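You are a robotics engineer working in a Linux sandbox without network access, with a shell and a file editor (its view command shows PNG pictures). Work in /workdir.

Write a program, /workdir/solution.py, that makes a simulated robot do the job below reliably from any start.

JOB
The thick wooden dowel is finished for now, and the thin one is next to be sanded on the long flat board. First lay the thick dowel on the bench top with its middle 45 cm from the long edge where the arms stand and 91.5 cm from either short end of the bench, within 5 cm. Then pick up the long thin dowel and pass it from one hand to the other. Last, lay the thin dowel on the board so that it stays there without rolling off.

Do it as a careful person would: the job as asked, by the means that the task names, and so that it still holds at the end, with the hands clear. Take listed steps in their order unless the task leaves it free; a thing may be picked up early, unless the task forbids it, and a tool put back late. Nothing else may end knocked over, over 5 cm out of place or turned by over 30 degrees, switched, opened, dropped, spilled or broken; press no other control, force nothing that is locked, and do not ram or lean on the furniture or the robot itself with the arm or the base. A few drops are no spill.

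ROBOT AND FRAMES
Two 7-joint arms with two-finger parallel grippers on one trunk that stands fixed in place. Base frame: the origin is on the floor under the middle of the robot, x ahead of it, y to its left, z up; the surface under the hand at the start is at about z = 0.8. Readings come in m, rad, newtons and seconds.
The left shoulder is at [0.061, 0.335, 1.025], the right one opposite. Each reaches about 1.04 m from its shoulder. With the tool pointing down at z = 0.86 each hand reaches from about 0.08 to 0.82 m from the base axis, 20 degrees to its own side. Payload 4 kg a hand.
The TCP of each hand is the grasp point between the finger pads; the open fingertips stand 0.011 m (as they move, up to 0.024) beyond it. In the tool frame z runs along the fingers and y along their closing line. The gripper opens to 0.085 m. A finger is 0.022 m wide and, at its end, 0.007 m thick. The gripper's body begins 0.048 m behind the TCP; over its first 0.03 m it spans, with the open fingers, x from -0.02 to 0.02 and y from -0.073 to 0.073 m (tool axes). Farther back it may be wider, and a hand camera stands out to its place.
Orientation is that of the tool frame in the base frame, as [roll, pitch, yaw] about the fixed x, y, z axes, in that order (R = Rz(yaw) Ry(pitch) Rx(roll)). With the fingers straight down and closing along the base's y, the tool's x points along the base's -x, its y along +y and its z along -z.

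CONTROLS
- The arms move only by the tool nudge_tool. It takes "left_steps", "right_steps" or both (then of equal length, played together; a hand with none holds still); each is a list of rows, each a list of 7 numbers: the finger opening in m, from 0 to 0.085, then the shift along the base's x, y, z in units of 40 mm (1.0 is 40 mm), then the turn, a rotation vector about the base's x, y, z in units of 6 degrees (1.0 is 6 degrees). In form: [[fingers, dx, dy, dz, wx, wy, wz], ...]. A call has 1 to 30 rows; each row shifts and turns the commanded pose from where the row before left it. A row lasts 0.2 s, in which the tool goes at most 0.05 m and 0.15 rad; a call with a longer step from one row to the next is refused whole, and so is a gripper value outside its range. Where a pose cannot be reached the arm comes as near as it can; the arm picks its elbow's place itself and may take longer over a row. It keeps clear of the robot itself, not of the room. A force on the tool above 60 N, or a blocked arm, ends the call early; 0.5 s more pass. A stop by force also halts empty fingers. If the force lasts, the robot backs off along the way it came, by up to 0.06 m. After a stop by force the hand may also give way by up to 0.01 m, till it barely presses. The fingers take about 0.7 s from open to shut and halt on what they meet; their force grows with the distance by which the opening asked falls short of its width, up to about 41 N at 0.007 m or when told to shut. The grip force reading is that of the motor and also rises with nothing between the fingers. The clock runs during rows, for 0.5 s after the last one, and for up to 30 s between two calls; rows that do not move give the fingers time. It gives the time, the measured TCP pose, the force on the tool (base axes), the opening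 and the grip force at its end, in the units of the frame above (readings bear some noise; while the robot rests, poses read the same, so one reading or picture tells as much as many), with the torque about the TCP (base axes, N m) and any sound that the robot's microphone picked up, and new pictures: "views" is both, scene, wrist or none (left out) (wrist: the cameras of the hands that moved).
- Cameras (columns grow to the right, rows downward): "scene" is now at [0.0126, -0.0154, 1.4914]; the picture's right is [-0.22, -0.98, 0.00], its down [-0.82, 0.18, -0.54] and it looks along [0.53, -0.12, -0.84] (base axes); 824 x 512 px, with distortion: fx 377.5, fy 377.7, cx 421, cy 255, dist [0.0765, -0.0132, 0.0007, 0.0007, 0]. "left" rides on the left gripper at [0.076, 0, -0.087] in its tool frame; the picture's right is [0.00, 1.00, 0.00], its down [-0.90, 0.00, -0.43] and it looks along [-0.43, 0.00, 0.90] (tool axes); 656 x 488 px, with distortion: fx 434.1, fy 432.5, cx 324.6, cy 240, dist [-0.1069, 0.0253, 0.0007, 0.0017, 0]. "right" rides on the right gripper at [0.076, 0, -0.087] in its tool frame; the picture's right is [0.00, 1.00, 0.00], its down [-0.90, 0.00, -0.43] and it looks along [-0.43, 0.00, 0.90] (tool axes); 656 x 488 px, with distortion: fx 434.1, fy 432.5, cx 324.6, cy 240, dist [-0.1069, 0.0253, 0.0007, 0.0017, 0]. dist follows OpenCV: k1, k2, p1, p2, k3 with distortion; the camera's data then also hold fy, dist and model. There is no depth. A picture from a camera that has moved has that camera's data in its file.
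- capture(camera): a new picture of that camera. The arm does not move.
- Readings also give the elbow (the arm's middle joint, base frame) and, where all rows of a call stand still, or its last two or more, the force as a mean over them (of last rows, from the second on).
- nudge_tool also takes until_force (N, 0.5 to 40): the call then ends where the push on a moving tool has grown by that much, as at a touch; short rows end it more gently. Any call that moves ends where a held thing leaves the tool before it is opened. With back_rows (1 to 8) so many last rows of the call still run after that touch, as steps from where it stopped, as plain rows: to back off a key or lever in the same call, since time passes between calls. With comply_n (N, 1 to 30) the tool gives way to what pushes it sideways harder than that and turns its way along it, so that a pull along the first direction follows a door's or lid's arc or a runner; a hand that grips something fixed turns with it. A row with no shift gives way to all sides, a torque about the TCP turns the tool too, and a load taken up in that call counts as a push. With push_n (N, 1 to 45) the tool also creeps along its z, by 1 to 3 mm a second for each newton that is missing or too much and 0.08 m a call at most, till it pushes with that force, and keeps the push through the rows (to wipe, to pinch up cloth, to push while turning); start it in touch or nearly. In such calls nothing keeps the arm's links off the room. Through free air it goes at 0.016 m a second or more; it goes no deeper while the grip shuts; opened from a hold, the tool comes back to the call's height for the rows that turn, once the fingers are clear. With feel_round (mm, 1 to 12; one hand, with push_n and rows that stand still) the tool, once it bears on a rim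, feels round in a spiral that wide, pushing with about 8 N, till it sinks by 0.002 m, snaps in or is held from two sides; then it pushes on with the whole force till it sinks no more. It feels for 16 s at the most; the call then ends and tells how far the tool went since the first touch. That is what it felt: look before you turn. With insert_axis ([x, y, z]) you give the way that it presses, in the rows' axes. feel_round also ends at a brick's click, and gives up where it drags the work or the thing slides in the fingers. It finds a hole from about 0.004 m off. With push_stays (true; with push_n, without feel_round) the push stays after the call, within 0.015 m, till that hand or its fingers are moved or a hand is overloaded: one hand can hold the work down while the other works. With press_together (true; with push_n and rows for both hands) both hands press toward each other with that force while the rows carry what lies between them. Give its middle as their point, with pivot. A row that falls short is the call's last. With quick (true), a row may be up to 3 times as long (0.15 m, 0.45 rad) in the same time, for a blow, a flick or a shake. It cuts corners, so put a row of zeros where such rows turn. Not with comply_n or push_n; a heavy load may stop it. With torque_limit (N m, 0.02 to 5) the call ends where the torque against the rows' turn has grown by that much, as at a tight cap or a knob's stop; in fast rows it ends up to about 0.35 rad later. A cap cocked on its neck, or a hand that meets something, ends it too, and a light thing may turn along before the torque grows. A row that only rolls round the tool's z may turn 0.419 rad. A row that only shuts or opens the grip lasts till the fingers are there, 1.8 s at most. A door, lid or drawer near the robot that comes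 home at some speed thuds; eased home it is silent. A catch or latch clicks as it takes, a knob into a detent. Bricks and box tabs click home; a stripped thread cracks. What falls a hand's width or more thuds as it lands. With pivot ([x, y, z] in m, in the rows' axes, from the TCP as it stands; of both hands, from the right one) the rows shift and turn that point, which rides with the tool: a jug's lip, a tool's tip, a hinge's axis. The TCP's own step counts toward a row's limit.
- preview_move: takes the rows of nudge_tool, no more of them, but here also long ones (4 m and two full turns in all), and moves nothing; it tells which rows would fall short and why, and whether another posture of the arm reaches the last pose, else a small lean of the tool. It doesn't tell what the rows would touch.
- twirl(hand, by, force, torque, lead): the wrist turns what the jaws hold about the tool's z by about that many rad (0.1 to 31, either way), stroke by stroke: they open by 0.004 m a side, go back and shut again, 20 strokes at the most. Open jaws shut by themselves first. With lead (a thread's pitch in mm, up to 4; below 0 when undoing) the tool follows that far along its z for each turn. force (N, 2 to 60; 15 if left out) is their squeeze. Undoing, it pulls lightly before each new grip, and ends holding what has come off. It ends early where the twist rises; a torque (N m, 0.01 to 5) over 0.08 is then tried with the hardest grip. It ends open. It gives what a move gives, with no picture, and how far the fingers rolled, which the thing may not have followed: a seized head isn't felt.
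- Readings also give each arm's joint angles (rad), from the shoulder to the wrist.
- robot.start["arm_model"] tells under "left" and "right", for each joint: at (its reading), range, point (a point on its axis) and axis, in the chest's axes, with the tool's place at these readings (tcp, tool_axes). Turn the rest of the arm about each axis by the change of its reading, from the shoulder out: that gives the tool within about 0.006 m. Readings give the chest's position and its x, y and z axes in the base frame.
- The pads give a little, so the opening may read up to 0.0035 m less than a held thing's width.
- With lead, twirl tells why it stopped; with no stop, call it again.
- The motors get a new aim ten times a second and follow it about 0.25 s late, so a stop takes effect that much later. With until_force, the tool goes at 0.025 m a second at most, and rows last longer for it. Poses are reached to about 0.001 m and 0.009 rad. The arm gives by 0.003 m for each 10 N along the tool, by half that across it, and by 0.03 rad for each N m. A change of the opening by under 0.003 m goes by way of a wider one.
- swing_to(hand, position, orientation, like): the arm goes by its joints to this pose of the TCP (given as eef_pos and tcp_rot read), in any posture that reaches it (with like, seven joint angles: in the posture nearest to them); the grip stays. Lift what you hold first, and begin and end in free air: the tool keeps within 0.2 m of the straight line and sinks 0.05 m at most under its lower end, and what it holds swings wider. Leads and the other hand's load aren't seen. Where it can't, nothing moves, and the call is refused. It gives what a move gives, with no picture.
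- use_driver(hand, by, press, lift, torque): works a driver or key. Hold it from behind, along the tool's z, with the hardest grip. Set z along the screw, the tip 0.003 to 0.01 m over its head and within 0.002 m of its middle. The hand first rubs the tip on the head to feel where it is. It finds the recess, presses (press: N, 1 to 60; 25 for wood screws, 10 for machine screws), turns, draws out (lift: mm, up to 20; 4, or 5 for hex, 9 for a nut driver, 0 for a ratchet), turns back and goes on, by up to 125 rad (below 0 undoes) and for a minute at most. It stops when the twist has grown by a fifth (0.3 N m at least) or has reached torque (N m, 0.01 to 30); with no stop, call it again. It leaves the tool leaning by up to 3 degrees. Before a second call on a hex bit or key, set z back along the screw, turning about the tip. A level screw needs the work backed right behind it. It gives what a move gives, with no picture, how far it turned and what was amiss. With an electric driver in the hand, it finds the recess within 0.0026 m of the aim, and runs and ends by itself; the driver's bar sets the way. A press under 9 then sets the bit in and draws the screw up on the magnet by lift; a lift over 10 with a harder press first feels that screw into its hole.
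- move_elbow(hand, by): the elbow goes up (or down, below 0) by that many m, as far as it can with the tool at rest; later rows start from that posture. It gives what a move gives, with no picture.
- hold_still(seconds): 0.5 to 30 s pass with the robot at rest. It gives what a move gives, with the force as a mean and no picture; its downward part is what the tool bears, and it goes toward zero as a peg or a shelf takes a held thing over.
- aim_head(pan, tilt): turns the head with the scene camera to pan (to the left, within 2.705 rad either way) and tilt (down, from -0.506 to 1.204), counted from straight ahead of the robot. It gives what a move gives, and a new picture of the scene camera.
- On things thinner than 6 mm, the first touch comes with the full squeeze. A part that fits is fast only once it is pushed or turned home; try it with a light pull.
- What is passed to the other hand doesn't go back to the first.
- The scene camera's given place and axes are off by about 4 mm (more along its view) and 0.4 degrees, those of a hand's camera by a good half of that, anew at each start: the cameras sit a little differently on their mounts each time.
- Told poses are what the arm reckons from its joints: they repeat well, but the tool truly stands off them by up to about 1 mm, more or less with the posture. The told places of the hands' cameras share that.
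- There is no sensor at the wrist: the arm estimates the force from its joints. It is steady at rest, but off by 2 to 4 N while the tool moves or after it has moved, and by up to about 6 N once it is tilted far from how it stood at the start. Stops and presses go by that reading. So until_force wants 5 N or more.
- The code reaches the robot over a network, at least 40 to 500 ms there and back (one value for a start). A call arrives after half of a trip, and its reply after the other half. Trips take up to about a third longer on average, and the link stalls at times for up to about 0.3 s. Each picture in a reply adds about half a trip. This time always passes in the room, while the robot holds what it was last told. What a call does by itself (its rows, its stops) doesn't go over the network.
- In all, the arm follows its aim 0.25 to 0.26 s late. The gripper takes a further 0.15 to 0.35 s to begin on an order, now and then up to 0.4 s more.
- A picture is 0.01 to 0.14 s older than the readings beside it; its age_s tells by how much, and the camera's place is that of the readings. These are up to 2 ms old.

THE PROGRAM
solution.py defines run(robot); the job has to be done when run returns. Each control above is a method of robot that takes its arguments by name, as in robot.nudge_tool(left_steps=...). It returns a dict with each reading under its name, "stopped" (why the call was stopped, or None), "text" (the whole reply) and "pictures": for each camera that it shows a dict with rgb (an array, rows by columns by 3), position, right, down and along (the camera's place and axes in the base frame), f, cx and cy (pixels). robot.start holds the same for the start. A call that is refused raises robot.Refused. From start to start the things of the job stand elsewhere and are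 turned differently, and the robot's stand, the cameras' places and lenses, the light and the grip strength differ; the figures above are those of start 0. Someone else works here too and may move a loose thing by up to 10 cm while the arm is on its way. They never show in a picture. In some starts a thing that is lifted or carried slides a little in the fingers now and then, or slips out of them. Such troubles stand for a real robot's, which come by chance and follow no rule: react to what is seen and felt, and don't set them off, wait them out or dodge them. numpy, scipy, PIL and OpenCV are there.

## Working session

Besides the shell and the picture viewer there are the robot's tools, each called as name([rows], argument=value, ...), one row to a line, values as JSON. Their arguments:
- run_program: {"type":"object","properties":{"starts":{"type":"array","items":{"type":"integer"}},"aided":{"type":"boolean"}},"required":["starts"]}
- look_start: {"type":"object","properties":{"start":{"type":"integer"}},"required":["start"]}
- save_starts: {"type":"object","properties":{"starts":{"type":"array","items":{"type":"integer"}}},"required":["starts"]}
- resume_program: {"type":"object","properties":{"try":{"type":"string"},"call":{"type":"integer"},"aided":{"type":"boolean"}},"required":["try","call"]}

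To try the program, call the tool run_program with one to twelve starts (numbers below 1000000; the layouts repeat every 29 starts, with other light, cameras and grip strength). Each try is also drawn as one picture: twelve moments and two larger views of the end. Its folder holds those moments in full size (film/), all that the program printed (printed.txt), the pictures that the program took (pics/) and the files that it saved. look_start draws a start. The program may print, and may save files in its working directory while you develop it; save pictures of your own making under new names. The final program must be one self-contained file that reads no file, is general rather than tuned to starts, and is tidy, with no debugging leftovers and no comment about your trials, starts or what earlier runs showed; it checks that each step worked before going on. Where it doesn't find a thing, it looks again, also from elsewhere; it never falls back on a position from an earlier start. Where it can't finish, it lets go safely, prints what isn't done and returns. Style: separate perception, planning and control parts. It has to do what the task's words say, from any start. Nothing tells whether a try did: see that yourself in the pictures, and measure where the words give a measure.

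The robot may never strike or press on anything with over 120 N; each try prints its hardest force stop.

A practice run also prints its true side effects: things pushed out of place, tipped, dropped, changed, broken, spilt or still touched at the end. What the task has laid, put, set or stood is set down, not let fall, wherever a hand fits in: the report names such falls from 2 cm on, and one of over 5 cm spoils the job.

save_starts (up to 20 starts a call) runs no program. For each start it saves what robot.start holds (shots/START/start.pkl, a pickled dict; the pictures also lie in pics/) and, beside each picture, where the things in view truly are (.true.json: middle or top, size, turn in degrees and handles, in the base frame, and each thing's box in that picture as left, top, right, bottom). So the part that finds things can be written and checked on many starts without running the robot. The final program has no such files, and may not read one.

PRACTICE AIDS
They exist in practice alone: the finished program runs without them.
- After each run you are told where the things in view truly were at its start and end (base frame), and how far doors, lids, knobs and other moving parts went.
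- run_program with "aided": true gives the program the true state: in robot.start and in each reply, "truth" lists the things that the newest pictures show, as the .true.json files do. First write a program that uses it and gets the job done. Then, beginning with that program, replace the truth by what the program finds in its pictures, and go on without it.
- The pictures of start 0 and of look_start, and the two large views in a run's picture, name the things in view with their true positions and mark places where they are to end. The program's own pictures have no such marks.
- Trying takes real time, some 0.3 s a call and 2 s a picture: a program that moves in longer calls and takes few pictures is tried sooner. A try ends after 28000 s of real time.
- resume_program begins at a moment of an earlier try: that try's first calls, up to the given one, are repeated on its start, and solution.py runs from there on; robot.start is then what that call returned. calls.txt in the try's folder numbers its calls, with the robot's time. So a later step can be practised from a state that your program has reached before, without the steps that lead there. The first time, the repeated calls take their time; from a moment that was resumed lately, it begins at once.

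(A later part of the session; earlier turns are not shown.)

run_program(starts=[1000,1001,1002,1003,1004,1005,1006,1007,1008,1009])

```text
start 1000: the program ran to its end; ended at 177 s after 91 calls; force stops 0; side effects: none; picture: runs/018_start1000/film.png
truly, at the start (base frame, m): thick four-spot dowel middle [0.316, 0.078, 0.854], turned 92.0 degrees; bench top top [0.54, 0.045, 0.8], turned 90.0 degrees; thin dowel middle [0.566, -0.126, 0.808], turned 87.0 degrees; backer board top top [0.331, -0.032, 0.838], turned 93.0 degrees; drill speed switch middle [0.407, -0.572, 1.028], slid to 0.0 (shut 0.0, open 0.014); cordless drill middle [0.399, -0.558, 0.936], turned -62.0 degrees; backer board middle [0.331, -0.032, 0.819], turned 93.0 degrees; pencil middle [0.465, 0.5, 0.804], turned 114.0 degrees; battery pack middle [0.398, -0.556, 0.823], turned -62.0 degrees; drill chuck middle [0.456, -0.665, 0.996], turned to 0.0 degrees (shut 0.0, open 360.0); coarse sanding block middle [0.57, 0.59, 0.816], turned 102.0 degrees
truly, at the end (base frame, m): thick four-spot dowel middle [0.703, 0.041, 0.816], turned 91.0 degrees; bench top top [0.54, 0.045, 0.8], turned 90.0 degrees; thin dowel middle [0.336, 0.002, 0.846], turned 93.0 degrees; backer board top top [0.331, -0.032, 0.838], turned 93.0 degrees; drill speed switch middle [0.407, -0.572, 1.028], slid to 0.0 (shut 0.0, open 0.014); cordless drill middle [0.399, -0.558, 0.936], turned -62.0 degrees; drill chuck middle [0.456, -0.665, 0.996], turned to 0.0 degrees (shut 0.0, open 360.0); battery pack middle [0.398, -0.556, 0.823], turned -62.0 degrees; pencil middle [0.465, 0.5, 0.804], turned 114.0 degrees; tape measure middle [0.34, 0.62, 0.833], turned 110.0 degrees; coarse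 sanding block middle [0.57, 0.59, 0.816], turned 102.0 degrees
truly, parts that move: drill speed switch slides from 0 (shut) to 14 (open) mm: 0 at the start, 0 to 0 on the way, 0 at the end; drill chuck turns from 0 (shut) to 360 (open) degrees: 0 at the start, 0 to 0 on the way, 0 at the end; spare bar clamp release lever turns from 0 (shut) to 22 (open) degrees: -0 at the start, -0 to -0 on the way, -0 at the end; spare bar clamp trigger turns from 0 (shut) to 24 (open) degrees: -0 at the start, -0 to -0 on the way, -0 at the end; spare bar clamp sliding jaw slides from 0 (shut) to 155 (open) mm: 35 at the start, 35 to 35 on the way, 35 at the end
The job is done.

start 1001: the program ran to its end; ended at 217 s after 91 calls; force stops 0; side effects: none; picture: runs/018_start1001/film.png
truly, at the start (base frame, m): thick four-spot dowel middle [0.216, 0.128, 0.854], turned 92.0 degrees; bench top top [0.44, 0.095, 0.8], turned 90.0 degrees; thin dowel middle [0.408, -0.024, 0.808], turned 88.0 degrees; backer board top top [0.231, 0.018, 0.838], turned 93.0 degrees; pencil middle [0.365, 0.55, 0.804], turned 114.0 degrees; backer board middle [0.231, 0.018, 0.819], turned 93.0 degrees; spare bar clamp middle [0.613, -0.588, 0.811], turned -80.0 degrees; cordless drill middle [0.299, -0.508, 0.936], turned -62.0 degrees; coarse sanding block middle [0.47, 0.64, 0.816], turned 102.0 degrees; spare bar clamp release lever middle [0.546, -0.524, 0.81], turned to -0.0 degrees (shut 0.0, open 22.0); spare bar clamp trigger middle [0.519, -0.559, 0.811], turned to -0.0 degrees (shut 0.0, open 24.0)
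truly, at the end (base frame, m): thick four-spot dowel middle [0.597, 0.085, 0.816], turned 89.0 degrees; bench top top [0.44, 0.095, 0.8], turned 90.0 degrees; thin dowel middle [0.235, 0.033, 0.846], turned 93.0 degrees; backer board top top [0.231, 0.018, 0.838], turned 93.0 degrees; drill speed switch middle [0.307, -0.522, 1.028], slid to 0.0 (shut 0.0, open 0.014); drill direction switch middle [0.302, -0.5, 0.962], slid to 0.006 (shut -0.006, open 0.006); drill chuck middle [0.356, -0.615, 0.996], turned to 0.0 degrees (shut 0.0, open 360.0); cordless drill middle [0.299, -0.508, 0.936], turned -62.0 degrees; battery pack middle [0.298, -0.506, 0.823], turned -62.0 degrees; spare bar clamp release lever middle [0.546, -0.524, 0.81], turned to -0.0 degrees (shut 0.0, open 22.0); spare bar clamp trigger middle [0.519, -0.559, 0.811], turned to -0.0 degrees (shut 0.0, open 24.0); pencil middle [0.365, 0.55, 0.804], turned 114.0 degrees; spare bar clamp middle [0.613, -0.588, 0.811], turned -80.0 degrees; spare bar clamp sliding jaw middle [0.566, -0.571, 0.811], slid to 0.035 (shut 0.0, open 0.155); coarse sanding block middle [0.47, 0.64, 0.816], turned 102.0 degrees
truly, parts that move: spare bar clamp release lever turns from 0 (shut) to 22 (open) degrees: -0 at the start, -0 to -0 on the way, -0 at the end; spare bar clamp trigger turns from 0 (shut) to 24 (open) degrees: -0 at the start, -0 to -0 on the way, -0 at the end; spare bar clamp sliding jaw slides from 0 (shut) to 155 (open) mm: 35 at the start, 35 to 35 on the way, 35 at the end; drill speed switch slides from 0 (shut) to 14 (open) mm: 0 at the start, 0 to 0 on the way, 0 at the end; drill chuck turns from 0 (shut) to 360 (open) degrees: 0 at the start, 0 to 0 on the way, 0 at the end; drill direction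 switch slides from -6 (shut) to 6 (open) mm: 6 at the start, 6 to 6 on the way, 6 at the end
The job is done.

start 1002: the program ran to its end; ended at 174 s after 92 calls; force stops 0; side effects: none; picture: runs/018_start1002/film.png
truly, at the start (base frame, m): thick four-spot dowel middle [0.316, 0.078, 0.854], turned 92.0 degrees; bench top top [0.54, 0.045, 0.8], turned 90.0 degrees; thin dowel middle [0.529, -0.163, 0.808], turned -89.0 degrees; backer board top top [0.331, -0.032, 0.838], turned 93.0 degrees; backer board middle [0.331, -0.032, 0.819], turned 93.0 degrees; drill speed switch middle [0.407, -0.572, 1.028], slid to 0.0 (shut 0.0, open 0.014); cordless drill middle [0.399, -0.558, 0.936], turned -62.0 degrees; pencil middle [0.465, 0.5, 0.804], turned 114.0 degrees
truly, at the end (base frame, m): thick four-spot dowel middle [0.702, 0.033, 0.816], turned 90.0 degrees; bench top top [0.54, 0.045, 0.8], turned 90.0 degrees; thin dowel middle [0.328, 0.007, 0.846], turned -87.0 degrees; backer board top top [0.331, -0.032, 0.838], turned 93.0 degrees; drill speed switch middle [0.407, -0.572, 1.028], slid to 0.0 (shut 0.0, open 0.014); drill direction switch middle [0.402, -0.55, 0.962], slid to 0.006 (shut -0.006, open 0.006); cordless drill middle [0.399, -0.558, 0.936], turned -62.0 degrees; drill chuck middle [0.456, -0.665, 0.996], turned to 0.0 degrees (shut 0.0, open 360.0); battery pack middle [0.398, -0.556, 0.823], turned -62.0 degrees; pencil middle [0.465, 0.5, 0.804], turned 114.0 degrees; tape measure middle [0.34, 0.62, 0.833], turned 110.0 degrees; coarse sanding block middle [0.57, 0.59, 0.816], turned 102.0 degrees
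truly, parts that move: drill speed switch slides from 0 (shut) to 14 (open) mm: 0 at the start, 0 to 0 on the way, 0 at the end; drill chuck turns from 0 (shut) to 360 (open) degrees: 0 at the start, 0 to 0 on the way, 0 at the end; drill direction switch slides from -6 (shut) to 6 (open) mm: 6 at the start, 6 to 6 on the way, 6 at the end; spare bar clamp release lever turns from 0 (shut) to 22 (open) degrees: -0 at the start, -0 to -0 on the way, -0 at the end; spare bar clamp trigger turns from 0 (shut) to 24 (open) degrees: -0 at the start, -0 to -0 on the way, -0 at the end; spare bar clamp sliding jaw slides from 0 (shut) to 155 (open) mm: 35 at the start, 35 to 35 on the way, 35 at the end
The job is done.

start 1003: the program ran to its end; ended at 185 s after 91 calls; force stops 0; side effects: none; picture: runs/018_start1003/film.png
truly, at the start (base frame, m): thick four-spot dowel middle [0.216, 0.078, 0.854], turned 92.0 degrees; bench top top [0.44, 0.045, 0.8], turned 90.0 degrees; thin dowel middle [0.447, -0.092, 0.808], turned 86.0 degrees; backer board top top [0.231, -0.032, 0.838], turned 93.0 degrees; cordless drill middle [0.299, -0.558, 0.936], turned -62.0 degrees; drill speed switch middle [0.307, -0.572, 1.028], slid to 0.0 (shut 0.0, open 0.014); pencil middle [0.365, 0.5, 0.804], turned 114.0 degrees; spare bar clamp middle [0.613, -0.638, 0.811], turned -80.0 degrees; backer board middle [0.231, -0.032, 0.819], turned 93.0 degrees; spare bar clamp release lever middle [0.546, -0.574, 0.81], turned to -0.0 degrees (shut 0.0, open 22.0); battery pack middle [0.298, -0.556, 0.823], turned -62.0 degrees; spare bar clamp trigger middle [0.519, -0.609, 0.811], turned to -0.0 degrees (shut 0.0, open 24.0); coarse sanding block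 middle [0.47, 0.59, 0.816], turned 102.0 degrees; spare bar clamp sliding jaw middle [0.566, -0.621, 0.811], slid to 0.035 (shut 0.0, open 0.155); drill chuck middle [0.356, -0.665, 0.996], turned to 0.0 degrees (shut 0.0, open 360.0)
truly, at the end (base frame, m): thick four-spot dowel middle [0.597, 0.053, 0.816], turned 91.0 degrees; bench top top [0.44, 0.045, 0.8], turned 90.0 degrees; thin dowel middle [0.227, -0.009, 0.846], turned 93.0 degrees; backer board top top [0.231, -0.032, 0.838], turned 93.0 degrees; drill speed switch middle [0.307, -0.572, 1.028], slid to 0.0 (shut 0.0, open 0.014); cordless drill middle [0.299, -0.558, 0.936], turned -62.0 degrees; drill chuck middle [0.356, -0.665, 0.996], turned to 0.0 degrees (shut 0.0, open 360.0); pencil middle [0.365, 0.5, 0.804], turned 114.0 degrees; coarse sanding block middle [0.47, 0.59, 0.816], turned 102.0 degrees; battery pack middle [0.298, -0.556, 0.823], turned -62.0 degrees; spare bar clamp release lever middle [0.546, -0.574, 0.81], turned to -0.0 degrees (shut 0.0, open 22.0); spare bar clamp trigger middle [0.519, -0.609, 0.811], turned to -0.0 degrees (shut 0.0, open 24.0); spare bar clamp middle [0.613, -0.638, 0.811], turned -80.0 degrees
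truly, parts that move: drill speed switch slides from 0 (shut) to 14 (open) mm: 0 at the start, 0 to 0 on the way, 0 at the end; spare bar clamp release lever turns from 0 (shut) to 22 (open) degrees: -0 at the start, -0 to -0 on the way, -0 at the end; spare bar clamp trigger turns from 0 (shut) to 24 (open) degrees: -0 at the start, -0 to -0 on the way, -0 at the end; spare bar clamp sliding jaw slides from 0 (shut) to 155 (open) mm: 35 at the start, 35 to 35 on the way, 35 at the end; drill chuck turns from 0 (shut) to 360 (open) degrees: 0 at the start, 0 to 0 on the way, 0 at the end
The job is done.

start 1004: the program ran to its end; ended at 187 s after 91 calls; force stops 0; side effects: none; picture: runs/018_start1004/film.png
truly, at the start (base frame, m): thick four-spot dowel middle [0.266, 0.028, 0.854], turned 92.0 degrees; bench top top [0.49, -0.005, 0.8], turned 90.0 degrees; thin dowel middle [0.512, -0.176, 0.808], turned -88.0 degrees; backer board top top [0.281, -0.082, 0.838], turned 93.0 degrees; cordless drill middle [0.349, -0.608, 0.936], turned -62.0 degrees; drill speed switch middle [0.357, -0.622, 1.028], slid to 0.0 (shut 0.0, open 0.014); spare bar clamp middle [0.663, -0.688, 0.811], turned -80.0 degrees; spare bar clamp release lever middle [0.596, -0.624, 0.81], turned to -0.0 degrees (shut 0.0, open 22.0); battery pack middle [0.348, -0.606, 0.823], turned -62.0 degrees; spare bar clamp trigger middle [0.569, -0.659, 0.811], turned to -0.0 degrees (shut 0.0, open 24.0); drill chuck middle [0.406, -0.715, 0.996], turned to 0.0 degrees (shut 0.0, open 360.0); backer board middle [0.281, -0.082, 0.819], turned 93.0 degrees; pencil middle [0.415, 0.45, 0.804], turned 114.0 degrees; spare bar clamp sliding jaw middle [0.616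, -0.671, 0.811], slid to 0.035 (shut 0.0, open 0.155); coarse sanding block middle [0.52, 0.54, 0.816], turned 102.0 degrees
truly, at the end (base frame, m): thick four-spot dowel middle [0.643, -0.013, 0.816], turned 90.0 degrees; bench top top [0.49, -0.005, 0.8], turned 90.0 degrees; thin dowel middle [0.278, -0.074, 0.846], turned -87.0 degrees; backer board top top [0.281, -0.082, 0.838], turned 93.0 degrees; drill speed switch middle [0.357, -0.622, 1.028], slid to 0.0 (shut 0.0, open 0.014); cordless drill middle [0.349, -0.608, 0.936], turned -62.0 degrees; drill chuck middle [0.406, -0.715, 0.996], turned to 0.0 degrees (shut 0.0, open 360.0); pencil middle [0.415, 0.45, 0.804], turned 114.0 degrees; coarse sanding block middle [0.52, 0.54, 0.816], turned 102.0 degrees; tape measure middle [0.29, 0.57, 0.833], turned 110.0 degrees; battery pack middle [0.348, -0.606, 0.823], turned -62.0 degrees
truly, parts that move: drill speed switch slides from 0 (shut) to 14 (open) mm: 0 at the start, 0 to 0 on the way, 0 at the end; spare bar clamp release lever turns from 0 (shut) to 22 (open) degrees: -0 at the start, -0 to -0 on the way, -0 at the end; spare bar clamp trigger turns from 0 (shut) to 24 (open) degrees: -0 at the start, -0 to -0 on the way, -0 at the end; drill chuck turns from 0 (shut) to 360 (open) degrees: 0 at the start, 0 to 0 on the way, 0 at the end; spare bar clamp sliding jaw slides from 0 (shut) to 155 (open) mm: 35 at the start, 35 to 35 on the way, 35 at the end
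The job is done.

start 1005: the program ran to its end; ended at 198 s after 91 calls; force stops 0; side effects: none; picture: runs/018_start1005/film.png
truly, at the start (base frame, m): thick four-spot dowel middle [0.316, 0.078, 0.854], turned 92.0 degrees; bench top top [0.54, 0.045, 0.8], turned 90.0 degrees; thin dowel middle [0.558, -0.104, 0.808], turned 96.0 degrees; backer board top top [0.331, -0.032, 0.838], turned 93.0 degrees; wood chip middle [0.385, -0.058, 0.801], turned 100.0 degrees; backer board middle [0.331, -0.032, 0.819], turned 93.0 degrees; cordless drill middle [0.399, -0.558, 0.936], turned -62.0 degrees; drill speed switch middle [0.407, -0.572, 1.028], slid to 0.0 (shut 0.0, open 0.014); battery pack middle [0.398, -0.556, 0.823], turned -62.0 degrees; pencil middle [0.465, 0.5, 0.804], turned 114.0 degrees; drill chuck middle [0.456, -0.665, 0.996], turned to 0.0 degrees (shut 0.0, open 360.0); spare bar clamp release lever middle [0.646, -0.574, 0.81], turned to -0.0 degrees (shut 0.0, open 22.0)
truly, at the end (base frame, m): thick four-spot dowel middle [0.705, 0.036, 0.816], turned 90.0 degrees; bench top top [0.54, 0.045, 0.8], turned 90.0 degrees; thin dowel middle [0.329, 0.007, 0.846], turned 93.0 degrees; backer board top top [0.331, -0.032, 0.838], turned 93.0 degrees; drill speed switch middle [0.407, -0.572, 1.028], slid to 0.0 (shut 0.0, open 0.014); drill direction switch middle [0.402, -0.55, 0.962], slid to 0.006 (shut -0.006, open 0.006); cordless drill middle [0.399, -0.558, 0.936], turned -62.0 degrees; drill chuck middle [0.456, -0.665, 0.996], turned to 0.0 degrees (shut 0.0, open 360.0); battery pack middle [0.398, -0.556, 0.823], turned -62.0 degrees; pencil middle [0.465, 0.5, 0.804], turned 114.0 degrees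; tape measure middle [0.34, 0.62, 0.833], turned 110.0 degrees; coarse sanding block middle [0.57, 0.59, 0.816], turned 102.0 degrees
truly, parts that move: drill speed switch slides from 0 (shut) to 14 (open) mm: 0 at the start, 0 to 0 on the way, 0 at the end; drill chuck turns from 0 (shut) to 360 (open) degrees: 0 at the start, 0 to 0 on the way, 0 at the end; spare bar clamp release lever turns from 0 (shut) to 22 (open) degrees: -0 at the start, -0 to -0 on the way, -0 at the end; drill direction switch slides from -6 (shut) to 6 (open) mm: 6 at the start, 6 to 6 on the way, 6 at the end; spare bar clamp trigger turns from 0 (shut) to 24 (open) degrees: -0 at the start, -0 to -0 on the way, -0 at the end
The job is done.

start 1006: the program ran to its end; ended at 217 s after 90 calls; force stops 0; side effects: none; picture: runs/018_start1006/film.png
truly, at the start (base frame, m): thick four-spot dowel middle [0.216, 0.078, 0.854], turned 92.0 degrees; bench top top [0.44, 0.045, 0.8], turned 90.0 degrees; thin dowel middle [0.458, -0.144, 0.808], turned 98.0 degrees; backer board top top [0.231, -0.032, 0.838], turned 93.0 degrees; backer board middle [0.231, -0.032, 0.819], turned 93.0 degrees; pencil middle [0.365, 0.5, 0.804], turned 114.0 degrees; cordless drill middle [0.299, -0.558, 0.936], turned -62.0 degrees; drill speed switch middle [0.307, -0.572, 1.028], slid to 0.0 (shut 0.0, open 0.014); coarse sanding block middle [0.47, 0.59, 0.816], turned 102.0 degrees
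truly, at the end (base frame, m): thick four-spot dowel middle [0.596, 0.046, 0.816], turned 91.0 degrees; bench top top [0.44, 0.045, 0.8], turned 90.0 degrees; thin dowel middle [0.233, -0.023, 0.846], turned 93.0 degrees; backer board top top [0.231, -0.032, 0.838], turned 93.0 degrees; drill speed switch middle [0.307, -0.572, 1.028], slid to 0.0 (shut 0.0, open 0.014); drill direction switch middle [0.302, -0.55, 0.962], slid to 0.006 (shut -0.006, open 0.006); cordless drill middle [0.299, -0.558, 0.936], turned -62.0 degrees; drill chuck middle [0.356, -0.665, 0.996], turned to 0.0 degrees (shut 0.0, open 360.0); pencil middle [0.365, 0.5, 0.804], turned 114.0 degrees; coarse sanding block middle [0.47, 0.59, 0.816], turned 102.0 degrees; battery pack middle [0.298, -0.556, 0.823], turned -62.0 degrees; spare bar clamp release lever middle [0.546, -0.574, 0.81], turned to -0.0 degrees (shut 0.0, open 22.0); spare bar clamp trigger middle [0.519, -0.609, 0.811], turned to -0.0 degrees (shut 0.0, open 24.0); spare bar clamp middle [0.613, -0.638, 0.811], turned -80.0 degrees
truly, parts that move: drill speed switch slides from 0 (shut) to 14 (open) mm: 0 at the start, 0 to 0 on the way, 0 at the end; drill chuck turns from 0 (shut) to 360 (open) degrees: 0 at the start, 0 to 0 on the way, 0 at the end; spare bar clamp release lever turns from 0 (shut) to 22 (open) degrees: -0 at the start, -0 to -0 on the way, -0 at the end; spare bar clamp trigger turns from 0 (shut) to 24 (open) degrees: -0 at the start, -0 to -0 on the way, -0 at the end; drill direction switch slides from -6 (shut) to 6 (open) mm: 6 at the start, 6 to 6 on the way, 6 at the end; spare bar clamp sliding jaw slides from 0 (shut) to 155 (open) mm: 35 at the start, 35 to 35 on the way, 35 at the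 end
The job is done.

start 1007: the program ran to its end; ended at 190 s after 91 calls; force stops 0; side effects: none; picture: runs/018_start1007/film.png
truly, at the start (base frame, m): thick four-spot dowel middle [0.316, 0.128, 0.854], turned 92.0 degrees; bench top top [0.54, 0.095, 0.8], turned 90.0 degrees; thin dowel middle [0.537, -0.133, 0.808], turned 87.0 degrees; backer board top top [0.331, 0.018, 0.838], turned 93.0 degrees; backer board middle [0.331, 0.018, 0.819], turned 93.0 degrees; cordless drill middle [0.399, -0.508, 0.936], turned -62.0 degrees; drill speed switch middle [0.407, -0.522, 1.028], slid to 0.0 (shut 0.0, open 0.014); pencil middle [0.465, 0.55, 0.804], turned 114.0 degrees; battery pack middle [0.398, -0.506, 0.823], turned -62.0 degrees; drill chuck middle [0.456, -0.615, 0.996], turned to 0.0 degrees (shut 0.0, open 360.0); spare bar clamp release lever middle [0.645, -0.525, 0.81], turned to -0.0 degrees (shut 0.0, open 22.0); spare bar clamp middle [0.713, -0.588, 0.811], turned -80.0 degrees; spare bar clamp trigger middle [0.618, -0.559, 0.811], turned to -0.0 degrees (shut 0.0, open 24.0); coarse sanding block middle [0.57, 0.64, 0.816], turned 102.0 degrees
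truly, at the end (base frame, m): thick four-spot dowel middle [0.699, 0.071, 0.816], turned 90.0 degrees; bench top top [0.54, 0.095, 0.8], turned 90.0 degrees; thin dowel middle [0.332, 0.053, 0.846], turned 93.0 degrees; backer board top top [0.331, 0.018, 0.838], turned 93.0 degrees; drill speed switch middle [0.407, -0.522, 1.028], slid to 0.0 (shut 0.0, open 0.014); drill direction switch middle [0.401, -0.5, 0.962], slid to 0.006 (shut -0.006, open 0.006); cordless drill middle [0.399, -0.508, 0.936], turned -62.0 degrees; drill chuck middle [0.456, -0.615, 0.996], turned to 0.0 degrees (shut 0.0, open 360.0); battery pack middle [0.398, -0.506, 0.823], turned -62.0 degrees; pencil middle [0.465, 0.55, 0.804], turned 114.0 degrees
truly, parts that move: drill speed switch slides from 0 (shut) to 14 (open) mm: 0 at the start, 0 to 0 on the way, 0 at the end; drill chuck turns from 0 (shut) to 360 (open) degrees: 0 at the start, 0 to 0 on the way, 0 at the end; spare bar clamp release lever turns from 0 (shut) to 22 (open) degrees: -0 at the start, -0 to -0 on the way, -0 at the end; spare bar clamp trigger turns from 0 (shut) to 24 (open) degrees: -0 at the start, -0 to -0 on the way, -0 at the end; drill direction switch slides from -6 (shut) to 6 (open) mm: 6 at the start, 6 to 6 on the way, 6 at the end; spare bar clamp sliding jaw slides from 0 (shut) to 155 (open) mm: 35 at the start, 35 to 35 on the way, 35 at the end
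The job is done.

start 1008: the program ran to its end; ended at 197 s after 91 calls; force stops 0; side effects: none; picture: runs/018_start1008/film.png
truly, at the start (base frame, m): thick four-spot dowel middle [0.266, 0.078, 0.854], turned 92.0 degrees; bench top top [0.49, 0.045, 0.8], turned 90.0 degrees; thin dowel middle [0.479, -0.065, 0.808], turned -83.0 degrees; backer board top top [0.281, -0.032, 0.838], turned 93.0 degrees; backer board middle [0.281, -0.032, 0.819], turned 93.0 degrees; drill speed switch middle [0.357, -0.572, 1.028], slid to 0.0 (shut 0.0, open 0.014); cordless drill middle [0.349, -0.558, 0.936], turned -62.0 degrees; pencil middle [0.415, 0.5, 0.804], turned 114.0 degrees; battery pack middle [0.348, -0.556, 0.823], turned -62.0 degrees
truly, at the end (base frame, m): thick four-spot dowel middle [0.649, 0.036, 0.816], turned 90.0 degrees; bench top top [0.49, 0.045, 0.8], turned 90.0 degrees; thin dowel middle [0.281, -0.009, 0.846], turned -87.0 degrees; backer board top top [0.281, -0.032, 0.838], turned 93.0 degrees; drill speed switch middle [0.357, -0.572, 1.028], slid to 0.0 (shut 0.0, open 0.014); drill direction switch middle [0.352, -0.55, 0.962], slid to 0.006 (shut -0.006, open 0.006); cordless drill middle [0.349, -0.558, 0.936], turned -62.0 degrees; drill chuck middle [0.406, -0.665, 0.996], turned to 0.0 degrees (shut 0.0, open 360.0); pencil middle [0.415, 0.5, 0.804], turned 114.0 degrees; battery pack middle [0.348, -0.556, 0.823], turned -62.0 degrees; coarse sanding block middle [0.52, 0.59, 0.816], turned 102.0 degrees; tape measure middle [0.29, 0.62, 0.833], turned 110.0 degrees; spare bar clamp release lever middle [0.596, -0.574, 0.81], turned to -0.0 degrees (shut 0.0, open 22.0)
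truly, parts that move: drill speed switch slides from 0 (shut) to 14 (open) mm: 0 at the start, 0 to 0 on the way, 0 at the end; drill chuck turns from 0 (shut) to 360 (open) degrees: 0 at the start, 0 to 0 on the way, 0 at the end; spare bar clamp release lever turns from 0 (shut) to 22 (open) degrees: -0 at the start, -0 to -0 on the way, -0 at the end; drill direction switch slides from -6 (shut) to 6 (open) mm: 6 at the start, 6 to 6 on the way, 6 at the end
The job is done.

start 1009: the program ran to its end; ended at 172 s after 91 calls; force stops 0; side effects: none; picture: runs/018_start1009/film.png
truly, at the start (base frame, m): thick four-spot dowel middle [0.266, 0.078, 0.854], turned 92.0 degrees; bench top top [0.49, 0.045, 0.8], turned 90.0 degrees; thin dowel middle [0.465, -0.062, 0.808], turned 88.0 degrees; backer board top top [0.281, -0.032, 0.838], turned 93.0 degrees; pencil middle [0.415, 0.5, 0.804], turned 114.0 degrees; backer board middle [0.281, -0.032, 0.819], turned 93.0 degrees; coarse sanding block middle [0.52, 0.59, 0.816], turned 102.0 degrees; cordless drill middle [0.349, -0.558, 0.936], turned -62.0 degrees; drill speed switch middle [0.357, -0.572, 1.028], slid to 0.0 (shut 0.0, open 0.014)
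truly, at the end (base frame, m): thick four-spot dowel middle [0.647, 0.025, 0.816], turned 90.0 degrees; bench top top [0.49, 0.045, 0.8], turned 90.0 degrees; thin dowel middle [0.28, -0.024, 0.846], turned 94.0 degrees; backer board top top [0.281, -0.032, 0.838], turned 93.0 degrees; drill speed switch middle [0.357, -0.572, 1.028], slid to 0.0 (shut 0.0, open 0.014); drill direction switch middle [0.351, -0.55, 0.962], slid to 0.006 (shut -0.006, open 0.006); cordless drill middle [0.349, -0.558, 0.936], turned -62.0 degrees; drill chuck middle [0.406, -0.665, 0.996], turned to 0.0 degrees (shut 0.0, open 360.0); pencil middle [0.415, 0.5, 0.804], turned 114.0 degrees; battery pack middle [0.348, -0.556, 0.823], turned -62.0 degrees; coarse sanding block middle [0.52, 0.59, 0.816], turned 102.0 degrees; tape measure middle [0.29, 0.62, 0.833], turned 110.0 degrees; spare bar clamp release lever middle [0.595, -0.575, 0.81], turned to -0.0 degrees (shut 0.0, open 22.0)
truly, parts that move: drill speed switch slides from 0 (shut) to 14 (open) mm: 0 at the start, 0 to 0 on the way, 0 at the end; drill chuck turns from 0 (shut) to 360 (open) degrees: 0 at the start, 0 to 0 on the way, 0 at the end; spare bar clamp release lever turns from 0 (shut) to 22 (open) degrees: -0 at the start, -0 to -0 on the way, -0 at the end; drill direction switch slides from -6 (shut) to 6 (open) mm: 6 at the start, 6 to 6 on the way, 6 at the end
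The job is done.
```

View /workdir/runs/018_start1007/film.png

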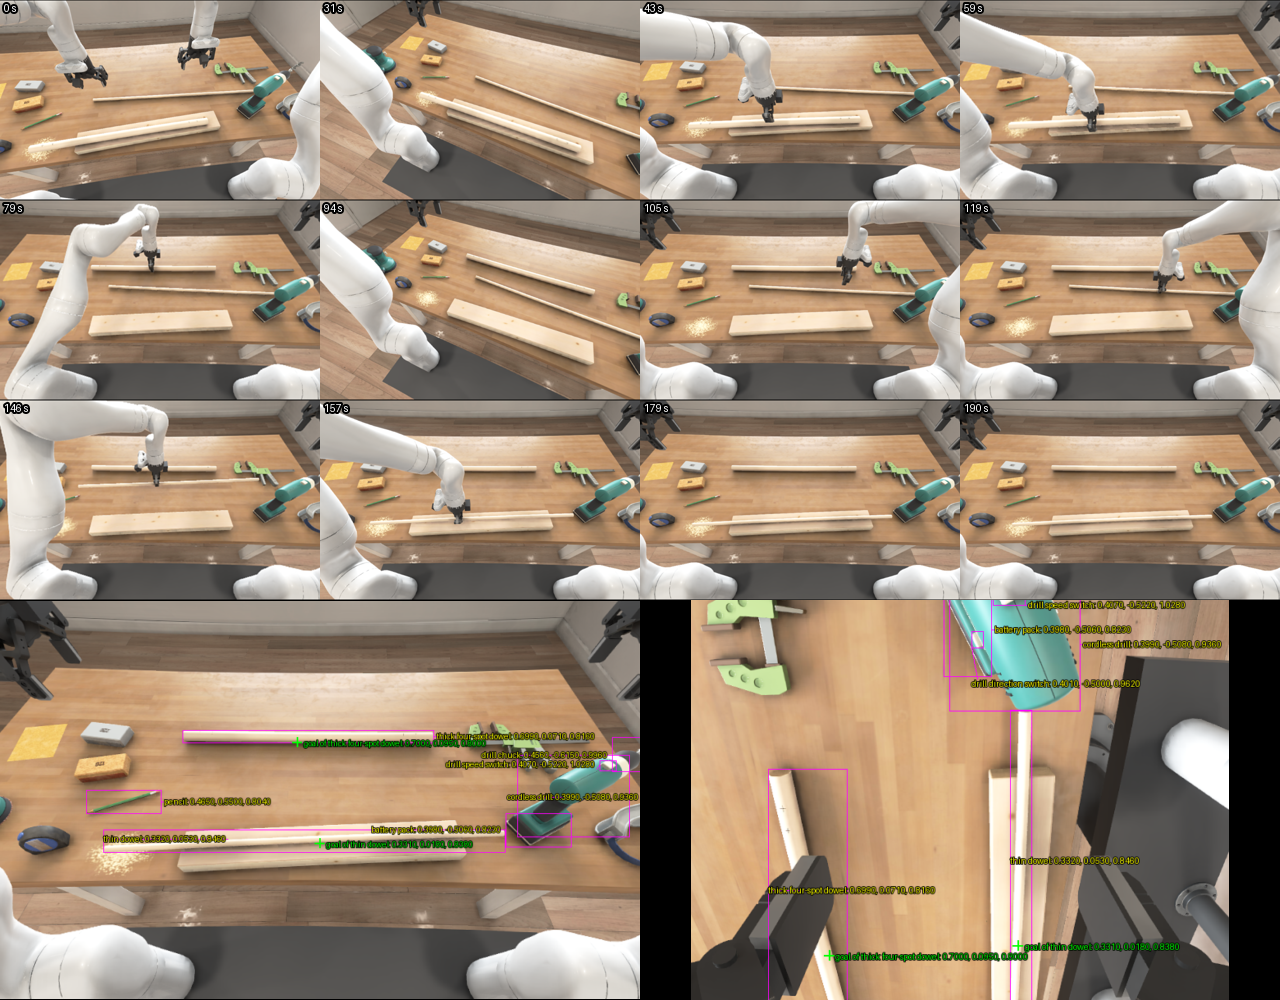

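```bash
cd /workdir && cp solution.py final_v1.py && ls runs/018_start1007 runs/018_start1007/film && cut -c1-150 runs/018_start1007/calls.txt | sed -n '44,76p'; cat runs/018_start100*/printed.txt | sort | uniq -c
```

```text
runs/018_start1007:
calls.txt
film
film.png
pics
printed.txt
solution.py

runs/018_start1007/film:
00_0s.png
01_31s.png
02_43s.png
03_59s.png
04_79s.png
05_94s.png
06_105s.png
07_119s.png
08_146s.png
09_157s.png
10_179s.png
11_190s.png
44 111.0 s nudge_tool
45 113.8 s nudge_tool
46 114.2 s capture
47 114.8 s capture
48 115.2 s capture
49 117.2 s nudge_tool
50 119.2 s nudge_tool
51 119.5 s capture
52 122.5 s nudge_tool
53 124.9 s nudge_tool
54 128.6 s nudge_tool
55 129.1 s capture
56 130.6 s nudge_tool
57 134.2 s nudge_tool
58 136.4 s nudge_tool
59 138.9 s nudge_tool
60 140.7 s nudge_tool
61 143.4 s nudge_tool
62 145.9 s swing_to
63 146.3 s capture
64 147.9 s nudge_tool
65 150.7 s nudge_tool
66 152.5 s nudge_tool
67 152.9 s capture
68 153.6 s capture
69 154.0 s capture
70 156.4 s nudge_tool
71 156.7 s capture
72 157.2 s capture
73 157.7 s capture
74 161.3 s nudge_tool
75 163.3 s nudge_tool
76 165.1 s nudge_tool
     10 The job is done.
```

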